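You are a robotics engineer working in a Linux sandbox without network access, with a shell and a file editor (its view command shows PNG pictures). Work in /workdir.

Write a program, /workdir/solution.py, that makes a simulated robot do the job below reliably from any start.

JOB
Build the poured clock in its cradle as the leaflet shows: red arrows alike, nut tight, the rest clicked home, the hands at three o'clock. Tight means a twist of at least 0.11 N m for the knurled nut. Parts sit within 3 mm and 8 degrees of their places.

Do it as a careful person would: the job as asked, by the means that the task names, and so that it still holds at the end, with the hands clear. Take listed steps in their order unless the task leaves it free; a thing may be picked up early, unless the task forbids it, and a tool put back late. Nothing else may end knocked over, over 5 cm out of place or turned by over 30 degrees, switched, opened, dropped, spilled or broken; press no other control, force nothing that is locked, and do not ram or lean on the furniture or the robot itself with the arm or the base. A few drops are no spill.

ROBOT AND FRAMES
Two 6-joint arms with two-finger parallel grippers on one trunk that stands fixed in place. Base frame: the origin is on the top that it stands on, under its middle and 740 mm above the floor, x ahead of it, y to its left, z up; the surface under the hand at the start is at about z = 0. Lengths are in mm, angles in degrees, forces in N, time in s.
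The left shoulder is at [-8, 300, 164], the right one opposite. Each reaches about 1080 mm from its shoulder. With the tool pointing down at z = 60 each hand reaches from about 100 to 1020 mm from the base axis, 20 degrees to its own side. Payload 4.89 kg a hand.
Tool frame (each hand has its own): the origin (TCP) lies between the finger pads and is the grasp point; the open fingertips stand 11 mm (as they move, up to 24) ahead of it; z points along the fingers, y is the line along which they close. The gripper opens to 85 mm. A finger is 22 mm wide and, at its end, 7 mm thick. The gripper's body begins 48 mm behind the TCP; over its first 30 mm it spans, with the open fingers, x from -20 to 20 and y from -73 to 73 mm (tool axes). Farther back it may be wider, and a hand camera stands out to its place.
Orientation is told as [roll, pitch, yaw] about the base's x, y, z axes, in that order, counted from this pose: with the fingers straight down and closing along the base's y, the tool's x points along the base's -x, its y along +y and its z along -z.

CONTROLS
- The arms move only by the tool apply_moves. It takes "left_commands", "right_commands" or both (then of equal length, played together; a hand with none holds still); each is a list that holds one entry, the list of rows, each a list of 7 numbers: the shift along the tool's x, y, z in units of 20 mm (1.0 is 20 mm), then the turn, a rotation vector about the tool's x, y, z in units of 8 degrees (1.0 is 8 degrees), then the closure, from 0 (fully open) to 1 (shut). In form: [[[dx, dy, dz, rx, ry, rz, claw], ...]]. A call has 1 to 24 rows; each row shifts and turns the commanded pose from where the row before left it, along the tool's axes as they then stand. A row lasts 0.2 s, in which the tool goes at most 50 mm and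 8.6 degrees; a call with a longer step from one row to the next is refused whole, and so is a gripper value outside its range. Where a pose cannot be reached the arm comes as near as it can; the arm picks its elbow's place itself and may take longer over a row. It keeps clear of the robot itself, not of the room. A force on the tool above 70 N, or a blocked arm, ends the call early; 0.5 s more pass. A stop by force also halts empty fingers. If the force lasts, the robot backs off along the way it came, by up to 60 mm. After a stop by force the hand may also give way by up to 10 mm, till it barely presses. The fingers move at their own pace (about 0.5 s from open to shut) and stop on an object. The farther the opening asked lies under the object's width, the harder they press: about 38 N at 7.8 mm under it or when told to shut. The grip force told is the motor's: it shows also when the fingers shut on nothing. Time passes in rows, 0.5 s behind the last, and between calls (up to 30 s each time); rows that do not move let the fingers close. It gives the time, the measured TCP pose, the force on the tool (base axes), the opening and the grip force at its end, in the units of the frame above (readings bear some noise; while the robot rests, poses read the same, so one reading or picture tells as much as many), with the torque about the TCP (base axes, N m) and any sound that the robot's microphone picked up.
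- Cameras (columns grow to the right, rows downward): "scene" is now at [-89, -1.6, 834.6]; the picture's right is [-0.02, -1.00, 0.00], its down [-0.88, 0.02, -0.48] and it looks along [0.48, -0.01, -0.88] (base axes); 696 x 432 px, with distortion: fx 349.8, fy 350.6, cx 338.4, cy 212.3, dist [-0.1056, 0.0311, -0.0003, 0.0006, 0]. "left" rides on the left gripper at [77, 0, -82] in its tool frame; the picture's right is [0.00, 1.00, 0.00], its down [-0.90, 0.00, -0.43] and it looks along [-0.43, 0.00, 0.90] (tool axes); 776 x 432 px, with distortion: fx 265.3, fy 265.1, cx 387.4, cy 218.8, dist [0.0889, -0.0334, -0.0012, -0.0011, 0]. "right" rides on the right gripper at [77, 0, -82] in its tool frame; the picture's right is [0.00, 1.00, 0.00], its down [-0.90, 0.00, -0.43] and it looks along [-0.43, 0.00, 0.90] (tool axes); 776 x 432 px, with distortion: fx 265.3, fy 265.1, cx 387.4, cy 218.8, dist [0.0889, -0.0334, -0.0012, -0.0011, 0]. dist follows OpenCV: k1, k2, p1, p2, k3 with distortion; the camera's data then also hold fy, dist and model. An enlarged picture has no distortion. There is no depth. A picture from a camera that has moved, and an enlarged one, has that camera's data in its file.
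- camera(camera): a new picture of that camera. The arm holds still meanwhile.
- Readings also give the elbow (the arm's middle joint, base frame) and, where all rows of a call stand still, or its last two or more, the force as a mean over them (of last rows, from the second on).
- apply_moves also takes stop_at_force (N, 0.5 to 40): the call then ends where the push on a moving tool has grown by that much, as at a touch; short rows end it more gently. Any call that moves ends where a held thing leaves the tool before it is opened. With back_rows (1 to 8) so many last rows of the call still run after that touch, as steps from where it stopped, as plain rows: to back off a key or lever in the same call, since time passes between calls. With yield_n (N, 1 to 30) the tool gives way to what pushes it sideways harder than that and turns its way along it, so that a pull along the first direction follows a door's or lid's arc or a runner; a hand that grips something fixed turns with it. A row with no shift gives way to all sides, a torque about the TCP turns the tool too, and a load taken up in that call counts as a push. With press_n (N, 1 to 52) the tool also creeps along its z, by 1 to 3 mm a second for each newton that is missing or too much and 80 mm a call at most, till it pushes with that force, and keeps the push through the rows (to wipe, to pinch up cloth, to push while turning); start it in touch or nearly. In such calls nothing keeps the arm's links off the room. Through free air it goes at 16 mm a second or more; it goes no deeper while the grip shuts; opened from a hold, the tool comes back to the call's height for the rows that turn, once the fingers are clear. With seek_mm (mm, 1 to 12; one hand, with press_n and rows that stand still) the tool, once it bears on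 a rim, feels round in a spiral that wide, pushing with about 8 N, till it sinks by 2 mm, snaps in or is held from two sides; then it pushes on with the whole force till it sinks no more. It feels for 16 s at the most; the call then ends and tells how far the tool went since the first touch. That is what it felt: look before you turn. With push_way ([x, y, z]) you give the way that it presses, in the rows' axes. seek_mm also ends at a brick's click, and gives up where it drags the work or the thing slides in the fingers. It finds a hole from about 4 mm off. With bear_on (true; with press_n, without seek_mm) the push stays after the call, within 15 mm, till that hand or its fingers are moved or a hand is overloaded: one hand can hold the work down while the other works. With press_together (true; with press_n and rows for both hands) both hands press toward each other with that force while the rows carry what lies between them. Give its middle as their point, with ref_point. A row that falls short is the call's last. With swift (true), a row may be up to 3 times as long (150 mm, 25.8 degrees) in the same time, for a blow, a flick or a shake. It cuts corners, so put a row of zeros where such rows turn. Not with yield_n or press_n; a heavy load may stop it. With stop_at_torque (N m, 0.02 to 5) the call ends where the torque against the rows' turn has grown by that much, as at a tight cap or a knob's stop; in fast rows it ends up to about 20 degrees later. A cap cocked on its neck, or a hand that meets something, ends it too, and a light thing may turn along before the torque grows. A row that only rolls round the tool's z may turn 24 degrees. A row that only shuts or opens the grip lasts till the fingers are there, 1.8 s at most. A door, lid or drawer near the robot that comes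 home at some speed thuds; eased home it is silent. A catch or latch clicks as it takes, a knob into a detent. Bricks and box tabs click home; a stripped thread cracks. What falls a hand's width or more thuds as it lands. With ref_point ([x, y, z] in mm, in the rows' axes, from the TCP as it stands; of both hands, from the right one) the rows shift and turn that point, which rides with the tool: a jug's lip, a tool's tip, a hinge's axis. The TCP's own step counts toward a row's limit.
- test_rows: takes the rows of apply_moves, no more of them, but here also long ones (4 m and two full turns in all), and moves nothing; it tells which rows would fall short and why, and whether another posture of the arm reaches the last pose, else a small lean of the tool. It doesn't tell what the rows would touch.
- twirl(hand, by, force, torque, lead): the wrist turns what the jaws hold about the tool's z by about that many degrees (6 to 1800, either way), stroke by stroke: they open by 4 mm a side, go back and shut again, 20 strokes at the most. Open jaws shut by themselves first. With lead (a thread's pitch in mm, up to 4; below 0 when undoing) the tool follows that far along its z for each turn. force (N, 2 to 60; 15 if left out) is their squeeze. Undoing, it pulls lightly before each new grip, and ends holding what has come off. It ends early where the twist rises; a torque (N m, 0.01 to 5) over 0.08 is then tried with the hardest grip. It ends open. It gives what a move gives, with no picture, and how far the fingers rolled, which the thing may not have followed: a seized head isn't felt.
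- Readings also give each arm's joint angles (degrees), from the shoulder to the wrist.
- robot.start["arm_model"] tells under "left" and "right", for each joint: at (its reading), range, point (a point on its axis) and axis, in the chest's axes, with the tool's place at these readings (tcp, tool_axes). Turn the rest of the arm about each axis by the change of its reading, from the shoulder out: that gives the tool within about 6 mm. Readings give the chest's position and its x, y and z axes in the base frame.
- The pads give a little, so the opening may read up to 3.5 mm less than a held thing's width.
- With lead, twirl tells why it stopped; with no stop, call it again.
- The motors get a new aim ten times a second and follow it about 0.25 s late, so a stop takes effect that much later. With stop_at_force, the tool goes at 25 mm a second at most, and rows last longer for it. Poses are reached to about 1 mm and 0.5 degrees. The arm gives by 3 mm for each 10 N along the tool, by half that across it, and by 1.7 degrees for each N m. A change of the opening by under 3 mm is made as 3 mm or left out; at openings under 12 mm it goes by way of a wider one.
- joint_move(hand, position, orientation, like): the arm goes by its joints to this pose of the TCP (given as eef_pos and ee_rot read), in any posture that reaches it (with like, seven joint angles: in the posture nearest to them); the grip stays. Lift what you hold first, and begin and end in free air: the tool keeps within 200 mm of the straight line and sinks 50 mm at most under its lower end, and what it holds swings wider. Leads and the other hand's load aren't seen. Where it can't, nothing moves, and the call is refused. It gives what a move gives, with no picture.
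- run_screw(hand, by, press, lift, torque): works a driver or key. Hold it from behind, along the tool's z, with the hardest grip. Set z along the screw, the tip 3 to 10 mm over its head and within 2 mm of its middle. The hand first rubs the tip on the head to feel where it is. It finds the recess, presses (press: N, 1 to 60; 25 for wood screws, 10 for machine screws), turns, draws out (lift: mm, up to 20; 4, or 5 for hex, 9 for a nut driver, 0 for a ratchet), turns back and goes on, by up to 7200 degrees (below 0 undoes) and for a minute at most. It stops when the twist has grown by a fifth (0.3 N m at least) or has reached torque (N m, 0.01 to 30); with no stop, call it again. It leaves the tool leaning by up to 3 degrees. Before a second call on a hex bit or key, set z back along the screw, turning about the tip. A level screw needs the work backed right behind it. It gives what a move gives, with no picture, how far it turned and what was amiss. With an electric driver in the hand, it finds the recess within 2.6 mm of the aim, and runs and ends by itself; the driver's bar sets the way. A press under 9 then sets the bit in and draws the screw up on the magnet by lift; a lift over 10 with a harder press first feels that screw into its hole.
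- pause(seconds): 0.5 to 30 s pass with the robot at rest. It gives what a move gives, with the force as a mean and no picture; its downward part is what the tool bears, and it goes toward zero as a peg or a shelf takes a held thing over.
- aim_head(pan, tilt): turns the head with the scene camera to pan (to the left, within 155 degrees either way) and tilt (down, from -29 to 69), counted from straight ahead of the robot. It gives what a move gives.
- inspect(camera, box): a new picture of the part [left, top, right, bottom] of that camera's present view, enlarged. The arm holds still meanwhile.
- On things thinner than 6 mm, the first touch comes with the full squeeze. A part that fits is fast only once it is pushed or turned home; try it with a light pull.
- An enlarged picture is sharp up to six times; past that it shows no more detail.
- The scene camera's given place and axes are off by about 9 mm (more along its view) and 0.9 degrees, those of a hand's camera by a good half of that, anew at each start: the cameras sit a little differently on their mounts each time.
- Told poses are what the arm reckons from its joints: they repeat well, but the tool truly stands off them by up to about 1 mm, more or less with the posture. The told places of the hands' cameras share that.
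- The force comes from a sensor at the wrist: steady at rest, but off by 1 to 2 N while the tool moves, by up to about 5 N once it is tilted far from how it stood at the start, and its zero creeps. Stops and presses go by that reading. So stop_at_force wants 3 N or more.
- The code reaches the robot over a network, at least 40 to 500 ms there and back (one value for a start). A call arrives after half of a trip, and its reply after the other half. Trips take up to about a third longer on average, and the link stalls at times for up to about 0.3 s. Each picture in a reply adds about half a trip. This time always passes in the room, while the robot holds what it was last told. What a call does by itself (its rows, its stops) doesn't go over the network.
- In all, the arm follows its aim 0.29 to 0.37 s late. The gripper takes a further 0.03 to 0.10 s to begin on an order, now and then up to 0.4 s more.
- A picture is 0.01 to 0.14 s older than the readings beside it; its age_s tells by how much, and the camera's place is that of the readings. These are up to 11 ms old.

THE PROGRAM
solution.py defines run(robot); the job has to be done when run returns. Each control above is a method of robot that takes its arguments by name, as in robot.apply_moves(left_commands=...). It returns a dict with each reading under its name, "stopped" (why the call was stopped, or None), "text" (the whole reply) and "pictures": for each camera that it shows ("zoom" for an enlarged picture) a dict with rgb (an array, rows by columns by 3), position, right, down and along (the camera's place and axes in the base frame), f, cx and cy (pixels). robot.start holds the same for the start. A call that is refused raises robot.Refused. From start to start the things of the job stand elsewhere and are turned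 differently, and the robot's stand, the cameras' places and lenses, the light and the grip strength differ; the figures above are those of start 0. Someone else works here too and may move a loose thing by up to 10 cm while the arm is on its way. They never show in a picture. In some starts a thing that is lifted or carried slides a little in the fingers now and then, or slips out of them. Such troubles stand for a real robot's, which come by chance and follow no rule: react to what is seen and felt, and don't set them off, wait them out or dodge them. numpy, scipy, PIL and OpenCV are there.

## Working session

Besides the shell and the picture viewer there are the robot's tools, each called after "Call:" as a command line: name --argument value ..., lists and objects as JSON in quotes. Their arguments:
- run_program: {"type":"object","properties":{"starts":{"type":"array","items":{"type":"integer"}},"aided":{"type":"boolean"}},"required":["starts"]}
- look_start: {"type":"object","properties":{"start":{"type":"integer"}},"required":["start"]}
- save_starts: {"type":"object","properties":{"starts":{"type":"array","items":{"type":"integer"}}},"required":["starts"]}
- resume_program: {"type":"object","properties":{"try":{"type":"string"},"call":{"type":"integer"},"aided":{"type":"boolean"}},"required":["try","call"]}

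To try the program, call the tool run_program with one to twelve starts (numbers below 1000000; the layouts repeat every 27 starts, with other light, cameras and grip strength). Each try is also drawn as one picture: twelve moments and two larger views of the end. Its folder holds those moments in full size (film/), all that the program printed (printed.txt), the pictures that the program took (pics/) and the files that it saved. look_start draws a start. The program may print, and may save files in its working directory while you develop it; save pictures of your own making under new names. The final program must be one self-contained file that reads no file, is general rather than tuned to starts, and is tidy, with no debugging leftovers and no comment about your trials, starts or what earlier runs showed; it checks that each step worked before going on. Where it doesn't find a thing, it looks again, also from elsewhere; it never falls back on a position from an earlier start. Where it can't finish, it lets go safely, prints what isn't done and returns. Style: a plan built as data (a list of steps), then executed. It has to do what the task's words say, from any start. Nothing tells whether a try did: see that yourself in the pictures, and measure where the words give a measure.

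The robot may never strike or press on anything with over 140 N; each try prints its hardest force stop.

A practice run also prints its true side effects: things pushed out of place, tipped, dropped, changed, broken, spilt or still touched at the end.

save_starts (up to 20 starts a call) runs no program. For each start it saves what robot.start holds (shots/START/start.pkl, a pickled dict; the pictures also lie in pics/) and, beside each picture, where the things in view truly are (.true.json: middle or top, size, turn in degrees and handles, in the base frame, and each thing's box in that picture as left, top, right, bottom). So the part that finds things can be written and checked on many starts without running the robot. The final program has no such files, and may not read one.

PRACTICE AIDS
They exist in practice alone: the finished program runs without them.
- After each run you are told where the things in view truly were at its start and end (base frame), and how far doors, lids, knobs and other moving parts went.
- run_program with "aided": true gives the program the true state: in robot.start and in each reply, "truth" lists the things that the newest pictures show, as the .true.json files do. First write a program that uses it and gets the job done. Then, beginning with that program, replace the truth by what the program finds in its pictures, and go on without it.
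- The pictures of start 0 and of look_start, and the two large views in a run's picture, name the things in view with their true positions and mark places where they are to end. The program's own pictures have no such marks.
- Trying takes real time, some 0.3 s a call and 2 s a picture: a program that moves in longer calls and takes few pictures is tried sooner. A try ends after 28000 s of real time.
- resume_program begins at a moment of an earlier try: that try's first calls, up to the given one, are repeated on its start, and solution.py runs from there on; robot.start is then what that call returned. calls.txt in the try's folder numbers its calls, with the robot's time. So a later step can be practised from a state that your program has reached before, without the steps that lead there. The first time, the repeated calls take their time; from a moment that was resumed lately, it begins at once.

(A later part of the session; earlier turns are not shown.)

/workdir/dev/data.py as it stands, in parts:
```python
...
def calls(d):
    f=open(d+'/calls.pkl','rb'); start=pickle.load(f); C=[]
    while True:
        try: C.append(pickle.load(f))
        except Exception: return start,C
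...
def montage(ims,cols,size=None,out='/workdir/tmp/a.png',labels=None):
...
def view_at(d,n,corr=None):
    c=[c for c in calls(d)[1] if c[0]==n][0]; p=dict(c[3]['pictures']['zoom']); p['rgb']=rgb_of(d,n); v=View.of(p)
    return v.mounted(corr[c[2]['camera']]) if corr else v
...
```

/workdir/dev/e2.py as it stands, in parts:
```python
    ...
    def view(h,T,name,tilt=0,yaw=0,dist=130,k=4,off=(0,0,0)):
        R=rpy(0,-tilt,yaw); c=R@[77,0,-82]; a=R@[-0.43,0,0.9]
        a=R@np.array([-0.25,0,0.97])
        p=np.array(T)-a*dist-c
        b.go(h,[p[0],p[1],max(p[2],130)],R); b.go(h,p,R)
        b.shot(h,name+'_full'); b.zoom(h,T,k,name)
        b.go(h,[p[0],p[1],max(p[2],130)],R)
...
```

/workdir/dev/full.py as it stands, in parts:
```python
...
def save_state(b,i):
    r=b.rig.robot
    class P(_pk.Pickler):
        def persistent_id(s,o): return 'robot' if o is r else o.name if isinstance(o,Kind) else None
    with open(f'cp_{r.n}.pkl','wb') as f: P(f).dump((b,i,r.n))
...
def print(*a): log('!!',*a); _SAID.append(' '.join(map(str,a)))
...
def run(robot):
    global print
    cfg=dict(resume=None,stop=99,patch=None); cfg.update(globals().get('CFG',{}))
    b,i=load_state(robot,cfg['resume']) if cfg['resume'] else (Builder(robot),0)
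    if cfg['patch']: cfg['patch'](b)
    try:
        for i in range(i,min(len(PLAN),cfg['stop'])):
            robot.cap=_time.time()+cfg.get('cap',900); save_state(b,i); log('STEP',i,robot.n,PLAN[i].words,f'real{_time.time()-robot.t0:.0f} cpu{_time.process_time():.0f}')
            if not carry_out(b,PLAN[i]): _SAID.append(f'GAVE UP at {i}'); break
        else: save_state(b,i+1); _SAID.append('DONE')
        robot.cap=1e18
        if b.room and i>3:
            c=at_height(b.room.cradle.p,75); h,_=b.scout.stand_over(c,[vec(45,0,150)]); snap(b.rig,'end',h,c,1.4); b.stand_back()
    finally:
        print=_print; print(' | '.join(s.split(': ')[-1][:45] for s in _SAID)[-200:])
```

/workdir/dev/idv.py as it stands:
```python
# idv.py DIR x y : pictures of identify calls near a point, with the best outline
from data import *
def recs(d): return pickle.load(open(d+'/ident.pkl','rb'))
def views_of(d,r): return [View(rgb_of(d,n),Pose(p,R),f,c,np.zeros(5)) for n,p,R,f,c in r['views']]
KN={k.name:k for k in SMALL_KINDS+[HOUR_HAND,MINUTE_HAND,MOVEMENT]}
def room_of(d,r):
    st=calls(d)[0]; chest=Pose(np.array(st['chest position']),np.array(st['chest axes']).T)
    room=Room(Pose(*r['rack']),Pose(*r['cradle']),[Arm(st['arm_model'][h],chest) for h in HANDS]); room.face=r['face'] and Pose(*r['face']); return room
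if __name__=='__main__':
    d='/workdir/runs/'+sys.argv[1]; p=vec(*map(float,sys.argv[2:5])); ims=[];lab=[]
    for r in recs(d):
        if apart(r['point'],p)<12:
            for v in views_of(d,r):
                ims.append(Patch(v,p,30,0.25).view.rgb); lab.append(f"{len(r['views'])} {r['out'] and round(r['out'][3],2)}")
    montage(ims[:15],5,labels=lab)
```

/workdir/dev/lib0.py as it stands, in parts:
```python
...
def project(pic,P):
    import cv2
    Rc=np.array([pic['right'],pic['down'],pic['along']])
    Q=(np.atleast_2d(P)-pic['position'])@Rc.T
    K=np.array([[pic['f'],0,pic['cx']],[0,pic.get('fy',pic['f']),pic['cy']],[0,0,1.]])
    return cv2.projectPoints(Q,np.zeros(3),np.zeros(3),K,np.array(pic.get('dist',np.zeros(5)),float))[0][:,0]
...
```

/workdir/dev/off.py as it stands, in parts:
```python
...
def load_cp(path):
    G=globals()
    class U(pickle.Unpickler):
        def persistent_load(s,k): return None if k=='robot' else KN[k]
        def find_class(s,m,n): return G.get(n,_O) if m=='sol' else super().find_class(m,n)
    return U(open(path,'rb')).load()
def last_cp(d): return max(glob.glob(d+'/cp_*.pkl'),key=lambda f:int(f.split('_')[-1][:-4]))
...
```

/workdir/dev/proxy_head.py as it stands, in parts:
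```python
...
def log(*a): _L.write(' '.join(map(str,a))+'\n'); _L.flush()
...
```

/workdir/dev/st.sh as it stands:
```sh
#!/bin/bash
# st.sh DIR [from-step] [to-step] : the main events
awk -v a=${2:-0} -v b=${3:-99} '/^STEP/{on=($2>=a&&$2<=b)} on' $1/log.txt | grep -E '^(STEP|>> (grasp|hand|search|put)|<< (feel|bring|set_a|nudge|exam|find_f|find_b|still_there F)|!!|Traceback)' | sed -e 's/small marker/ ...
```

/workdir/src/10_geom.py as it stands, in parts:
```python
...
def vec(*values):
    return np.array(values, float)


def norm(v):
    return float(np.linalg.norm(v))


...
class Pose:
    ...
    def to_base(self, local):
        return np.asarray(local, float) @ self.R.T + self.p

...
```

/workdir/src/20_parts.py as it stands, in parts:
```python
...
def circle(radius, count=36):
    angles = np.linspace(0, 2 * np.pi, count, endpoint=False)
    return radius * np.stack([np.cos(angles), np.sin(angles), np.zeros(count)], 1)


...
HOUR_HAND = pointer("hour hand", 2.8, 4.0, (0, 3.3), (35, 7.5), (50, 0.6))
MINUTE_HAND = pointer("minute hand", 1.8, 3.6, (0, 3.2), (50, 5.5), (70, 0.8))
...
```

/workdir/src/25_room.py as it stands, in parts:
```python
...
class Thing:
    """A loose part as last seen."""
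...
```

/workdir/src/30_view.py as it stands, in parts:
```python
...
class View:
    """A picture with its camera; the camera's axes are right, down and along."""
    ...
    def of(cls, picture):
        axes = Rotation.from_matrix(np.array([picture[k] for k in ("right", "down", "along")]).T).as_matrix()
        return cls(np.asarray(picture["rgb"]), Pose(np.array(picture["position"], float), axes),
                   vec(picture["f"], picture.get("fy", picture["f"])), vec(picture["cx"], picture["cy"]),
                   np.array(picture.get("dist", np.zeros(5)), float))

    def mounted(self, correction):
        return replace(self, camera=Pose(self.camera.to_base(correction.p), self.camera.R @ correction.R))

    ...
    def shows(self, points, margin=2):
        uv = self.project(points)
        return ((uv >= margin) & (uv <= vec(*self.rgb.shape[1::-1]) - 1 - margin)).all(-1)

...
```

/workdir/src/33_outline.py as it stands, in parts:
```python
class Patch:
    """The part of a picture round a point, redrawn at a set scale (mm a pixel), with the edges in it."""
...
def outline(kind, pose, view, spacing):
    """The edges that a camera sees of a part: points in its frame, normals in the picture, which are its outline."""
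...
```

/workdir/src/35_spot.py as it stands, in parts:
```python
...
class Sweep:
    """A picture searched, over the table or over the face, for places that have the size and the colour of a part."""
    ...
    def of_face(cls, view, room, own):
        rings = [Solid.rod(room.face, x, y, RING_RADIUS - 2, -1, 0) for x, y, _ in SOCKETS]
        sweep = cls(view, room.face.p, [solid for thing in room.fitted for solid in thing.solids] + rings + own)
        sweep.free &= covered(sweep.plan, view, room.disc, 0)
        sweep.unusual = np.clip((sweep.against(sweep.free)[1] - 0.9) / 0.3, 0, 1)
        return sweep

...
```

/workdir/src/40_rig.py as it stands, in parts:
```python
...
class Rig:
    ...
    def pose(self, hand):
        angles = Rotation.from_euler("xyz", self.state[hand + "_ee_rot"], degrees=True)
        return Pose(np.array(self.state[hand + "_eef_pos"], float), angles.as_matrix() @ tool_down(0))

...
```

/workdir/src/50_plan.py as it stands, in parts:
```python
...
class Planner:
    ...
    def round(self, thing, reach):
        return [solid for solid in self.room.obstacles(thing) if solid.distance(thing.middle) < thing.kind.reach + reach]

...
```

Call:
run_program --starts '[1,2,5,7,9,12]' --aided true

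```text
start 1: the program ran to its end; ended at 1658 s after 788 calls; force stops 0; side effects: none; picture: runs/038_start1/film.png
truly, at the start (base frame, mm): clock movement middle [214.0, 264.0, 28.0], turned 114.0 degrees; poured clock face middle [425.0, 372.0, 65.0], turned -40.0 degrees; dial washer middle [410.0, -165.0, 14.0], turned -90.0 degrees; knurled nut middle [188.0, -199.0, 4.0], turned 172.0 degrees; large hour marker middle [168.0, 73.0, 8.0], turned 171.0 degrees; large hour marker middle [513.0, -130.0, 8.0], turned 60.0 degrees; large hour marker middle [429.0, -342.0, 8.0], turned 143.0 degrees; large hour marker middle [241.0, -161.0, 9.0], turned -90.0 degrees; small hour marker middle [501.0, 22.0, 7.0], turned -179.0 degrees; small hour marker middle [139.0, -191.0, 7.0], turned -60.0 degrees; small hour marker middle [330.0, 3.0, 7.0], turned 150.0 degrees; small hour marker middle [438.0, -230.0, 7.0], turned 38.0 degrees; small hour marker middle [327.0, -199.0, 6.0], turned 47.0 degrees; small hour marker middle [409.0, 127.0, 16.0], turned 93.0 degrees; small hour marker middle [362.0, 168.0, 16.0], turned -138.0 degrees; short hour hand middle [410.0, -80.0, 15.0], turned -90.0 degrees
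truly, at the end (base frame, mm): poured clock face middle [359.0, 110.0, 65.0], turned -89.0 degrees; dial washer middle [412.0, -31.0, 6.0], turned -65.0 degrees; knurled nut middle [188.0, -199.0, 4.0], turned 172.0 degrees; large hour marker middle [168.0, 73.0, 8.0], turned 171.0 degrees; large hour marker middle [513.0, -130.0, 8.0], turned 60.0 degrees; large hour marker middle [429.0, -342.0, 8.0], turned 143.0 degrees; large hour marker middle [241.0, -161.0, 9.0], turned -90.0 degrees; small hour marker middle [501.0, 22.0, 7.0], turned -179.0 degrees; small hour marker middle [139.0, -191.0, 7.0], turned -60.0 degrees; small hour marker middle [202.0, -12.0, 7.0], turned -14.0 degrees; small hour marker middle [438.0, -230.0, 7.0], turned 38.0 degrees; small hour marker middle [327.0, -199.0, 6.0], turned 47.0 degrees; small hour marker middle [163.0, 169.0, 7.0], turned -15.0 degrees; small hour marker middle [302.0, 272.0, 7.0], turned 30.0 degrees; short hour hand middle [410.0, -80.0, 15.0], turned -90.0 degrees; long minute hand middle [163.0, -89.0, 3.0], turned 150.0 degrees
let go of washer | let go of minute hand
CAP
real 2559 s

start 2: the program ran to its end; ended at 2280 s after 913 calls; force stops 0; side effects: none; picture: runs/038_start2/film.png
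truly, at the start (base frame, mm): clock movement middle [249.0, 197.0, 28.0], turned -91.0 degrees; poured clock face middle [316.0, 359.0, 65.0], turned -62.0 degrees; dial washer middle [408.0, -221.0, 13.0], turned -86.0 degrees; knurled nut middle [123.0, -130.0, 4.0], turned -92.0 degrees; large hour marker middle [483.0, -3.0, 8.0], turned 167.0 degrees; large hour marker middle [147.0, -193.0, 8.0], turned -165.0 degrees; large hour marker middle [90.0, -77.0, 8.0], turned 69.0 degrees; large hour marker middle [258.0, -370.0, 8.0], turned -163.0 degrees; small hour marker middle [408.0, 97.0, 16.0], turned -2.0 degrees; small hour marker middle [404.0, -29.0, 15.0], turned -161.0 degrees; small hour marker middle [302.0, 44.0, 16.0], turned 164.0 degrees; small hour marker middle [468.0, 178.0, 7.0], turned -157.0 degrees; short hour hand middle [417.0, -137.0, 15.0], turned -89.0 degrees; long minute hand middle [454.0, -142.0, 15.0], turned -176.0 degrees; centre cap middle [403.0, -274.0, 5.0], turned -74.0 degrees; drying block middle [316.0, 359.0, 30.0], turned -112.0 degrees
truly, at the end (base frame, mm): clock movement middle [361.0, 61.0, 72.0], turned 0.0 degrees; poured clock face middle [361.0, 60.0, 64.0], turned -90.0 degrees; dial washer middle [361.0, 60.0, 70.0], turned 56.0 degrees; large hour marker middle [483.0, -3.0, 8.0], turned 167.0 degrees; large hour marker middle [147.0, -193.0, 8.0], turned -165.0 degrees; large hour marker middle [90.0, -77.0, 8.0], turned 69.0 degrees; large hour marker middle [258.0, -370.0, 8.0], turned -163.0 degrees; small hour marker middle [165.0, 183.0, 6.0], turned 89.0 degrees; small hour marker middle [200.0, -5.0, 7.0], turned -78.0 degrees; small hour marker middle [161.0, 46.0, 7.0], turned 57.0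 degrees; small hour marker middle [199.0, -79.0, 6.0], turned 179.0 degrees; small hour marker middle [181.0, 121.0, 6.0], turned 90.0 degrees; small hour marker middle [218.0, -317.0, 7.0], turned -113.0 degrees; small hour marker middle [155.0, -16.0, 7.0], turned 59.0 degrees; small hour marker middle [468.0, 178.0, 7.0], turned -157.0 degrees; short hour hand middle [361.0, 45.0, 85.0], turned -90.0 degrees
not get hold of the small mar | the fingers did not get hold of the washer | let go of washer | let go of nut | let go of hour hand | let go of minute hand | found no minute hand that can be picked up
CAP
real 3472 s

start 5: the program ran to its end; ended at 2250 s after 818 calls; force stops 0; side effects: none; picture: runs/038_start5/film.png
truly, at the start (base frame, mm): clock movement middle [208.0, 44.0, 28.0], turned -91.0 degrees; poured clock face middle [321.0, 261.0, 65.0], turned -60.0 degrees; dial washer middle [422.0, -320.0, 12.0], turned -102.0 degrees; knurled nut middle [365.0, -475.0, 4.0], turned 54.0 degrees; large hour marker middle [142.0, 37.0, 8.0], turned -27.0 degrees; large hour marker middle [475.0, -121.0, 8.0], turned 6.0 degrees; large hour marker middle [369.0, 7.0, 17.0], turned 139.0 degrees; large hour marker middle [368.0, -96.0, 17.0], turned 159.0 degrees; small hour marker middle [420.0, 121.0, 7.0], turned -114.0 degrees; small hour marker middle [360.0, -169.0, 7.0], turned -168.0 degrees; small hour marker middle [180.0, -157.0, 7.0], turned -164.0 degrees; small hour marker middle [504.0, -41.0, 7.0], turned 162.0 degrees; small hour marker middle [509.0, -162.0, 7.0], turned 116.0 degrees; small hour marker middle [126.0, -198.0, 7.0], turned 30.0 degrees; small hour marker middle [143.0, -244.0, 7.0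], turned 77.0 degrees; small hour marker middle [276.0, 139.0, 7.0], turned -60.0 degrees
truly, at the end (base frame, mm): clock movement middle [360.0, -40.0, 72.0], turned 0.0 degrees; poured clock face middle [360.0, -40.0, 64.0], turned -89.0 degrees; dial washer middle [360.0, -40.0, 70.0], turned 178.0 degrees; knurled nut middle [360.0, -40.0, 76.0], turned 84.0 degrees; large hour marker middle [142.0, 37.0, 8.0], turned -27.0 degrees; large hour marker middle [475.0, -121.0, 8.0], turned 6.0 degrees; large hour marker middle [480.0, 80.0, 8.0], turned 49.0 degrees; large hour marker middle [180.0, -79.0, 8.0], turned -126.0 degrees; small hour marker middle [420.0, 121.0, 7.0], turned -114.0 degrees; small hour marker middle [223.0, 62.0, 7.0], turned 14.0 degrees; small hour marker middle [180.0, -157.0, 7.0], turned -164.0 degrees; small hour marker middle [504.0, -41.0, 7.0], turned 162.0 degrees; small hour marker middle [509.0, -162.0, 7.0], turned 116.0 degrees; small hour marker middle [126.0, -198.0, 7.0], turned 30.0 degrees; small hour marker middle [143.0, -244.0, 7.0], turned 77.0 degrees; small hour marker middle [276.0, 139.0, 7.0], turned -60.0 degrees
let go of washer | let go of nut | let go of hour hand | let go of minute hand | found no hour hand that can be picked up | found no hour hand that can be picked up
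CAP
real 3428 s

start 7: the program ran to its end; ended at 1814 s after 857 calls; force stops 0; side effects: none; picture: runs/038_start7/film.png
truly, at the start (base frame, mm): clock movement middle [127.0, 189.0, 28.0], turned -58.0 degrees; poured clock face middle [408.0, 224.0, 65.0], turned -63.0 degrees; dial washer middle [426.0, -266.0, 12.0], turned -98.0 degrees; knurled nut middle [85.0, -190.0, 4.0], turned 141.0 degrees; large hour marker middle [425.0, -21.0, 17.0], turned 158.0 degrees; large hour marker middle [366.0, -325.0, 8.0], turned 119.0 degrees; large hour marker middle [123.0, -68.0, 8.0], turned -138.0 degrees; small hour marker middle [409.0, 126.0, 7.0], turned 125.0 degrees; small hour marker middle [179.0, -261.0, 7.0], turned -34.0 degrees; small hour marker middle [515.0, -225.0, 7.0], turned -79.0 degrees; small hour marker middle [503.0, 13.0, 7.0], turned 28.0 degrees; small hour marker middle [132.0, -6.0, 7.0], turned -127.0 degrees; small hour marker middle [322.0, -351.0, 7.0], turned 72.0 degrees; small hour marker middle [176.0, -225.0, 7.0], turned -45.0 degrees; short hour hand middle [410.0, -180.0, 15.0], turned -90.0 degrees; long minute hand middle [460.0, -190.0, 15.0], turned 180.0 degrees
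truly, at the end (base frame, mm): clock movement middle [359.0, 10.0, 72.0], turned -90.0 degrees; poured clock face middle [359.0, 10.0, 65.0], turned -88.0 degrees; dial washer middle [376.0, -62.0, 71.0], turned -79.0 degrees; knurled nut middle [85.0, -190.0, 4.0], turned 141.0 degrees; large hour marker middle [125.0, -296.0, 8.0], turned -171.0 degrees; large hour marker middle [200.0, -52.0, 8.0], turned 143.0 degrees; large hour marker middle [366.0, -325.0, 8.0], turned 119.0 degrees; large hour marker middle [123.0, -68.0, 8.0], turned -138.0 degrees; small hour marker middle [179.0, -261.0, 7.0], turned -34.0 degrees; small hour marker middle [515.0, -225.0, 7.0], turned -79.0 degrees; small hour marker middle [503.0, 13.0, 7.0], turned 28.0 degrees; small hour marker middle [189.0, 31.0, 7.0], turned 27.0 degrees; small hour marker middle [132.0, -6.0, 7.0], turned -127.0 degrees; small hour marker middle [322.0, -351.0, 7.0], turned 72.0 degrees; small hour marker middle [176.0, -225.0, 7.0], turned -45.0 degrees; short hour hand middle [410.0, -180.0, 15.0], turned -90.0 degrees
the face did not come along | let go of washer
CAP
real 2628 s

start 9: the program ran to its end; ended at 1638 s after 819 calls; force stops 0; side effects: none; picture: runs/038_start9/film.png
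truly, at the start (base frame, mm): clock movement middle [136.0, 210.0, 28.0], turned -15.0 degrees; poured clock face middle [395.0, 228.0, 65.0], turned -13.0 degrees; dial washer middle [431.0, -272.0, 10.0], turned -107.0 degrees; knurled nut middle [334.0, -448.0, 4.0], turned -160.0 degrees; large hour marker middle [340.0, -298.0, 7.0], turned -176.0 degrees; large hour marker middle [383.0, -360.0, 8.0], turned 44.0 degrees; large hour marker middle [252.0, 82.0, 8.0], turned -73.0 degrees; large hour marker middle [392.0, 70.0, 17.0], turned -117.0 degrees; small hour marker middle [540.0, -199.0, 7.0], turned -91.0 degrees; small hour marker middle [243.0, -70.0, 7.0], turned 68.0 degrees; small hour marker middle [487.0, -47.0, 7.0], turned -134.0 degrees; small hour marker middle [496.0, 129.0, 7.0], turned -3.0 degrees; small hour marker middle [502.0, 91.0, 7.0], turned 36.0 degrees; small hour marker middle [200.0, -90.0, 7.0], turned 98.0 degrees; small hour marker middle [482.0, -102.0, 7.0], turned -108.0 degrees; small hour marker middle [233.0, 141.0, 7.0], turned -96.0 degrees
truly, at the end (base frame, mm): clock movement middle [361.0, 11.0, 72.0], turned -90.0 degrees; poured clock face middle [360.0, 11.0, 65.0], turned -89.0 degrees; dial washer middle [406.0, -172.0, 20.0], turned -91.0 degrees; knurled nut middle [334.0, -448.0, 4.0], turned -160.0 degrees; large hour marker middle [340.0, -298.0, 7.0], turned -176.0 degrees; large hour marker middle [383.0, -360.0, 8.0], turned 44.0 degrees; large hour marker middle [252.0, 82.0, 8.0], turned -73.0 degrees; large hour marker middle [240.0, 210.0, 8.0], turned 3.0 degrees; small hour marker middle [540.0, -199.0, 7.0], turned -91.0 degrees; small hour marker middle [243.0, -70.0, 7.0],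 turned 68.0 degrees; small hour marker middle [487.0, -47.0, 7.0], turned -134.0 degrees; small hour marker middle [496.0, 129.0, 7.0], turned -3.0 degrees; small hour marker middle [502.0, 91.0, 7.0], turned 36.0 degrees; small hour marker middle [200.0, -90.0, 7.0], turned 98.0 degrees; small hour marker middle [482.0, -102.0, 7.0], turned -108.0 degrees; small hour marker middle [233.0, 141.0, 7.0], turned -96.0 degrees
let go of washer
CAP
real 2544 s

start 12: the program ran to its end; ended at 2075 s after 1000 calls; force stops 0; side effects: none; picture: runs/038_start12/film.png
truly, at the start (base frame, mm): clock movement middle [166.0, 155.0, 28.0], turned 100.0 degrees; poured clock face middle [358.0, 343.0, 65.0], turned -13.0 degrees; dial washer middle [354.0, -213.0, 14.0], turned -97.0 degrees; knurled nut middle [48.0, -185.0, 4.0], turned -168.0 degrees; large hour marker middle [303.0, 114.0, 17.0], turned 155.0 degrees; large hour marker middle [353.0, 104.0, 17.0], turned 135.0 degrees; large hour marker middle [378.0, 7.0, 17.0], turned -158.0 degrees; large hour marker middle [252.0, 94.0, 17.0], turned 43.0 degrees; small hour marker middle [413.0, -227.0, 11.0], turned -86.0 degrees; small hour marker middle [85.0, -69.0, 7.0], turned 0.0 degrees; small hour marker middle [328.0, -373.0, 7.0], turned -152.0 degrees; small hour marker middle [116.0, -244.0, 7.0], turned 167.0 degrees; small hour marker middle [475.0, -260.0, 7.0], turned -84.0 degrees; small hour marker middle [413.0, 148.0, 7.0], turned 131.0 degrees; small hour marker middle [130.0, 21.0, 7.0], turned 4.0 degrees; small hour marker middle [461.0, 24.0, 7.0], turned 161.0 degrees
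truly, at the end (base frame, mm): poured clock face middle [311.0, 60.0, 64.0], turned -90.0 degrees; dial washer middle [311.0, 60.0, 70.0], turned 157.0 degrees; knurled nut middle [311.0, 61.0, 76.0], turned 161.0 degrees; large hour marker middle [170.0, -38.0, 8.0], turned 65.0 degrees; large hour marker middle [430.0, 201.0, 8.0], turned 105.0 degrees; large hour marker middle [329.0, -296.0, 9.0], turned 149.0 degrees; large hour marker middle [250.0, 221.0, 8.0], turned 43.0 degrees; small hour marker middle [413.0, -227.0, 11.0], turned -86.0 degrees; small hour marker middle [85.0, -69.0, 7.0], turned 0.0 degrees; small hour marker middle [328.0, -373.0, 7.0], turned -152.0 degrees; small hour marker middle [116.0, -244.0, 7.0], turned 167.0 degrees; small hour marker middle [475.0, -260.0, 7.0], turned -84.0 degrees; small hour marker middle [413.0, 148.0, 7.0], turned 131.0 degrees; small hour marker middle [130.0, 21.0, 7.0], turned 4.0 degrees; small hour marker middle [461.0, 24.0, 7.0], turned 161.0 degrees; short hour hand middle [311.0, 45.0, 85.0], turned -90.0 degrees
the fingers did not get hold of the large mar | let go of washer | let go of nut | let go of hour hand | let go of minute hand | let go of cap | DONE
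real 2784 s
```

```bash
cd /workdir; f(){ echo "== $1"; W=130 dev/st.sh runs/038_start$1 $2 $2 | awk -v k="$3" '$0~k{on=1} on' | grep -v "^ex sm\|^ex lg" | head -${4:-14}; }; f 1 4 '!! washer' 16; f 7 4 '!! washer' 10; f 9 4 '!! washer' 10; f 2 8 '!! minute' 12; f 5 7 '!! hour' 16
```

```text
== 1
!! washer [385.7 -34.0 147.2]
!! let go of washer
>> search washer
>> search washer
ex None 14s
ex washer [411.6 -30.1 6.7] t2 b-51 fit0.84 34s
<< set_aside False 10s
<< nudge False 129s
ex hour hand [410.0 -80.7 16.6] t3 b-90 fit0.54 78s
<< set_aside False 1s
ex minute hand [460.4 -93.0 16.3] t6 b-88 fit0.54 18s
>> grasp right minute hand [460.4 -93.0 16.3] t6 b-88 fit0.54 w16.0 gap25 skew0.0 lean0 held[0.0 0.0 24.3] at[459.6 -67.0 37.5]
>> put_down right
!! minute hand [432.5 -68.9 145.0]
!! let go of minute hand
ex washer [411.3 -31.2 6.4] t0 b0 fit0.83 35s
== 7
!! washer [372.0 -60.7 149.1]
!! let go of washer
>> search washer
>> search washer
Traceback (most recent call last):
== 9
!! washer [405.6 -167.4 147.2]
!! let go of washer
>> search washer
>> search washer
ex None 24s
>> search washer
ex None 16s
Traceback (most recent call last):
== 2
!! minute hand [397.8 -11.8 151.4]
!! let go of minute hand
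>> search minute hand
ex minute hand [383.4 -47.2 13.8] t57 b39 fit0.50 25s
<< set_aside False 1s
<< nudge True 99s
>> search minute hand
ex minute hand [383.6 -47.4 13.9] t59 b41 fit0.51 37s
<< set_aside False 1s
<< nudge True 121s
>> search minute hand
ex minute hand [383.5 -47.4 14.1] t58 b40 fit0.53 37s
== 5
!! hour hand [400.0 -179.0 147.1]
!! let go of hour hand
>> search hour hand
ex hour hand [401.0 -197.9 11.1] t171 b-92 fit0.55 48s
<< set_aside False 1s
<< nudge False 71s
ex minute hand [453.5 -245.2 15.9] t1 b-89 fit0.83 36s
<< still_there False 1s
ex minute hand [453.5 -245.5 15.7] t2 b-89 fit0.82 26s
>> grasp right minute hand [453.5 -245.2 15.9] t1 b-89 fit0.83 w16.0 gap25 skew0.0 lean0 held[0.1 -0.0 24.3] at[453.0 -219.2 37.5]
>> put_down right
!! minute hand [340.2 -95.0 145.0]
!! let go of minute hand
ex hour hand [401.0 -197.8 10.9] t171 b-91 fit0.79 44s
<< set_aside False 1s
<< nudge False 45s
```

```bash
cd /workdir; cat > dev/see.py <<'EOF'
# see.py RUN:x,y,z[,half[,count]] ... : best last pictures of points -> tmp/a.png
from off import *
def views_near(d,p,after=0):
    corr=load_cp(last_cp(d))[0].rig.correction; out=[]
    for c in calls(d)[1]:
        if c[1]=='inspect' and c[0]>after and c[2]['camera']!='scene':
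            q=dict(c[3]['pictures']['zoom']); q['rgb']=np.zeros((int(2*q['cy'])+1,int(2*q['cx'])+1,3),np.uint8); v=View.of(q).mounted(corr[c[2]['camera']])
            if v.shows(p+circle(15,4)).all(): out.append((c[0],v.focal[0]/norm(p-v.camera.p)))
    return out,corr
def last_drop(d):
    n=k=0
    for l in open(d+'/log.txt'):
        if l[0].isdigit(): n=int(l.split()[0])
        if l.startswith('!!') and ('DROP' in l or 'slipped' in l): k=n
    return k
if __name__=='__main__':
    ims=[];lab=[]
    for a in sys.argv[1:]:
        run,q=a.split(':'); q=[float(x) for x in q.split(',')]; p=vec(*q[:3]); half=(q[3:]+[45])[0]; cnt=int((q[4:]+[2])[0]); d='/workdir/runs/'+run
        L,corr=views_near(d,p,last_drop(d)); print(run,len(L),[(n,round(float(s),1)) for n,s in L[:12]])
        for n,s in sorted(L,key=lambda a:-a[1])[:cnt]:
            ims.append(Patch(view_at(d,n,corr),p,half,half/150).view.rgb); lab.append(f'{run[4:]} n{n}')
    montage(ims,4,labels=lab)
EOF
dev/py see.py 038_start1:412,-31,6,60 038_start7:376,-62,71 038_start9:406,-172,20 038_start2:383,-47,13,60 038_start5:401,-198,11,60
```

```text
Traceback (most recent call last):
  File "/workdir/dev/see.py", line 20, in <module>
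    L,corr=views_near(d,p,last_drop(d)); print(run,len(L),[(n,round(float(s),1)) for n,s in L[:12]])
           ~~~~~~~~~~^^^^^^^^^^^^^^^^^^
  File "/workdir/dev/see.py", line 7, in views_near
    q=dict(c[3]['pictures']['zoom']); q['rgb']=np.zeros((int(2*q['cy'])+1,int(2*q['cx'])+1,3),np.uint8); v=View.of(q).mounted(corr[c[2]['camera']])
                                               ~~~~~~~~^^^^^^^^^^^^^^^^^^^^^^^^^^^^^^^^^^^^^^^^^^^^^^^^
ValueError: negative dimensions are not allowed
```

View /workdir/tmp/a.png

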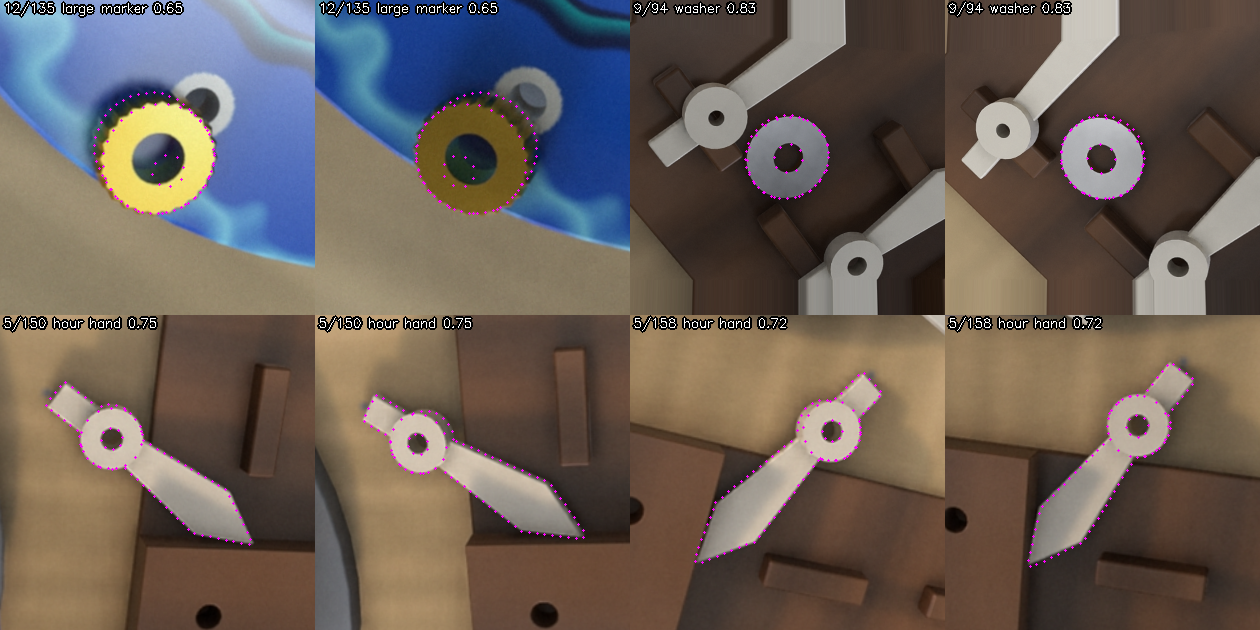

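```bash
cd /workdir; sed -i "s/q\['rgb'\]=np.zeros((int(2\*q\['cy'\])+1,int(2\*q\['cx'\])+1,3),np.uint8)/q['rgb']=blank/; s/correction; out=\[\]/correction; out=[]; blank=rgb_of(d,max(picmap(d)))/" dev/see.py; dev/py see.py 038_start1:412,-31,6,60 038_start7:376,-62,71 038_start9:406,-172,20 038_start2:383,-47,13,60 038_start5:401,-198,11,60
```

```text
038_start1 32 [(708, 5.4), (710, 5.4), (711, 1.6), (718, 2.5), (720, 2.5), (721, 1.4), (725, 2.3), (727, 2.4), (728, 1.3), (733, 2.6), (745, 5.4), (747, 5.4)]
038_start7 16 [(367, 1.3), (371, 1.3), (380, 1.3), (489, 1.3), (504, 1.1), (518, 1.3), (574, 2.9), (592, 3.5), (610, 3.5), (656, 1.4), (683, 1.4), (695, 1.3)]
038_start9 9 [(320, 1.2), (331, 1.2), (348, 1.0), (446, 1.3), (460, 1.0), (625, 1.2), (650, 1.1), (769, 1.0), (817, 1.3)]
038_start2 62 [(660, 1.0), (663, 5.1), (668, 1.0), (673, 1.1), (674, 5.5), (678, 1.1), (679, 5.2), (711, 1.1), (713, 3.3), (716, 4.6), (719, 2.5), (721, 2.5)]
038_start5 54 [(636, 2.7), (638, 2.7), (639, 1.4), (648, 2.7), (650, 2.7), (651, 1.4), (659, 2.7), (661, 2.7), (662, 1.4), (671, 2.7), (673, 2.7), (674, 1.4)]
```

View /workdir/tmp/a.png

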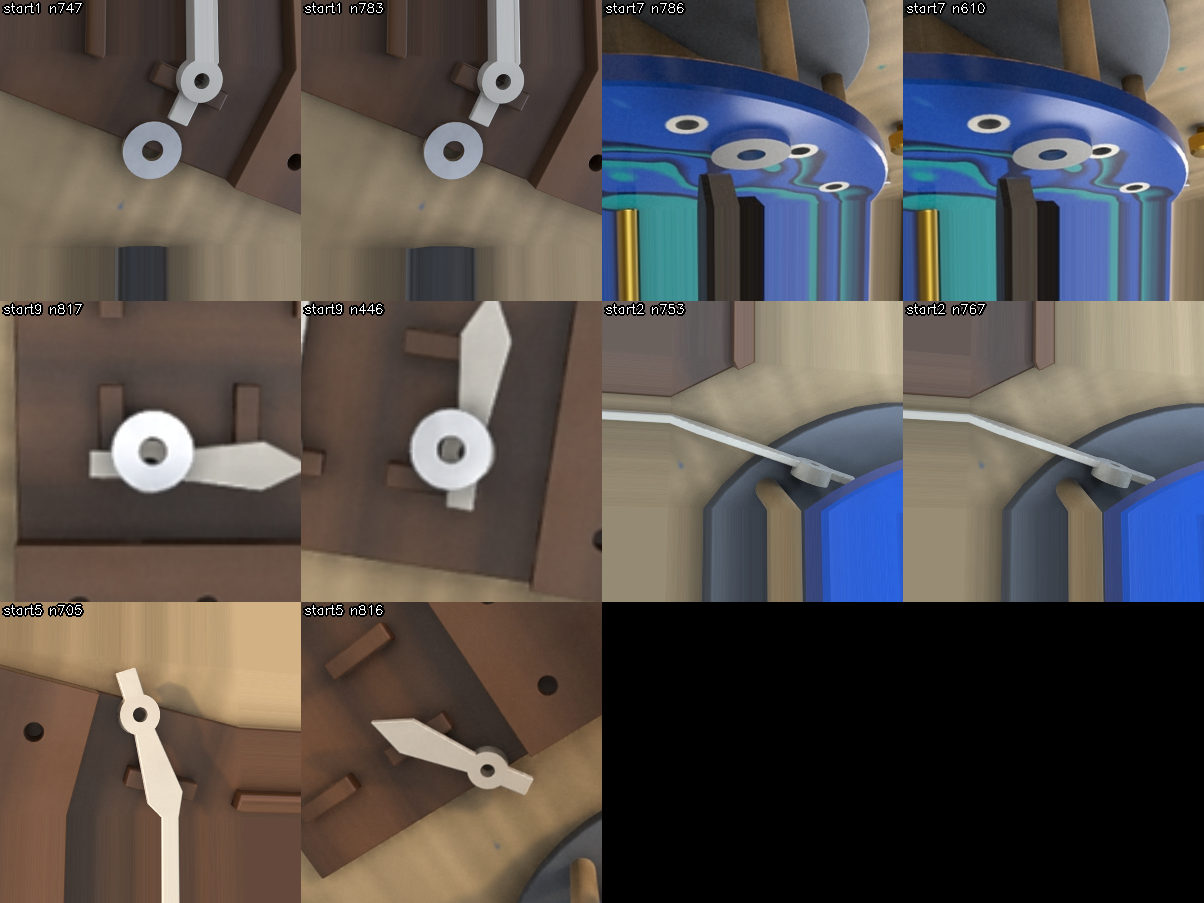

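```bash
cd /workdir; python3 - <<'EOF'
s=open('/workdir/dev/full.py').read()
s=s.replace("    finally:\n        print=_print;","    except TimeoutError:\n        save_state(b,i); raise\n    finally:\n        print=_print;")
open('/workdir/dev/full.py','w').write(s)
EOF
awk '/DROP: washer/{on=1} on&&/^ID . [a-z]/' runs/038_start1/log.txt | grep -v "marker\|cap" | cut -c1-58 | head -16 | paste - -; echo; awk '/DROP: washer/{on=1} on&&/^ID/' runs/038_start7/log.txt | grep "77.0\] \|7[0-9]\.[0-9]\] tilt" | cut -c1-50 | head -12 | paste - - -; cat > tmp/a.py <<'EOF'
from see import *
d='/workdir/runs/038_start7'; b=load_cp(last_cp(d))[0]; room=b.room; ims=[]
for n in (367,371,380,489,504,518):
    v=view_at(d,n,b.rig.correction); s=Sweep.of_face(v,room,[]); c=slice(120,315)
    ims+=[s.plan.rgb[c,c],np.dstack([s.unusual*255,s.free*s.unusual*255,s.free*80])[c,c]]
montage(ims,6)
EOF
dev/py ../tmp/a.py
```

```text
ID 1 hour hand 0.61 [410.5 -79.3 15.3] tilt0 2.5s	ID 1 hour hand 0.65 [410.5 -79.3 15.3] tilt0 3.4s
ID 1 hour hand 0.38 [408.9 -48.7 15.3] tilt0 4.6s	ID 1 washer 0.84 [411.3 -30.8 5.6] tilt1 2.7s
ID 2 washer 0.84 [411.6 -30.1 6.7] tilt2 2.0s	ID 2 hour hand 0.54 [410.0 -80.7 16.6] tilt3 14.8s
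ID 2 minute hand 0.54 [460.4 -93.0 16.3] tilt6 7.6s	ID 2 washer 0.83 [411.3 -31.2 6.4] tilt0 2.2s
ID 2 hour hand 0.54 [409.0 -48.8 14.1] tilt6 15.7s	ID 1 minute hand 0.71 [430.3 -98.6 8.6] tilt61 7.1s
ID 2 minute hand 0.58 [430.4 -99.8 14.6] tilt71 9.9s	ID 2 washer 0.83 [411.5 -31.1 6.3] tilt1 2.4s
ID 2 hour hand 0.54 [409.1 -48.8 14.4] tilt6 14.5s	ID 2 hour hand 0.80 [410.0 -80.5 15.8] tilt2 13.1s
ID 2 washer 0.82 [411.5 -31.1 6.1] tilt1 4.4s	ID 2 hour hand 0.80 [410.2 -80.5 16.0] tilt2 14.0s
```

View /workdir/tmp/a.png

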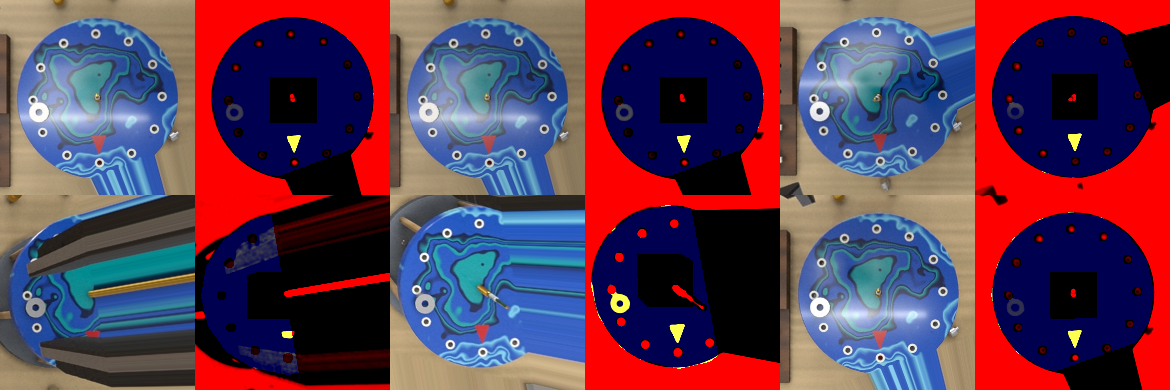

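```bash
cd /workdir; cat > dev/ov.py <<'EOF'
# overlays of identify results
from idv import *
ims=[];lab=[]
def overlay(v,k,pose,half,label):
    P=Patch(v,pose.to_base(k.middle),half,half/150.); im=np.clip(P.view.rgb,0,255).astype(np.uint8)
    for u in P.view.project(pose.to_base(outline(k,pose,P.view,8)[0])): cv2.circle(im,tuple(int(round(x)) for x in u),1,(255,0,255),-1)
    ims.append(im); lab.append(label)
def show(run,test,half,n=2):
    d='/workdir/runs/'+run; c=0
    for i,r in enumerate(recs(d)):
        if r['out'] and c<n and test(Thing(KN[r['out'][0]],Pose(*r['out'][1:3]),r['out'][3],len(r['views'])>1)):
            for v in views_of(d,r): c+=1; overlay(v,KN[r['out'][0]],Pose(*r['out'][1:3]),half,f"{run[4:]}/{i} {r['out'][0]} {r['out'][3]:.2f}")
EOF
cat > tmp/a.py <<'EOF'
from ov import *
show('038_start1',lambda t:t.kind is HOUR_HAND and t.sure and t.fit<0.6,50)
show('038_start1',lambda t:t.kind is MINUTE_HAND and t.sure and t.fit<0.6,55,4)
show('038_start2',lambda t:t.kind is MINUTE_HAND and t.sure and t.tilt>40,55)
montage(ims,4,labels=lab)
EOF
dev/py ../tmp/a.py
```

```text
(no output)
```

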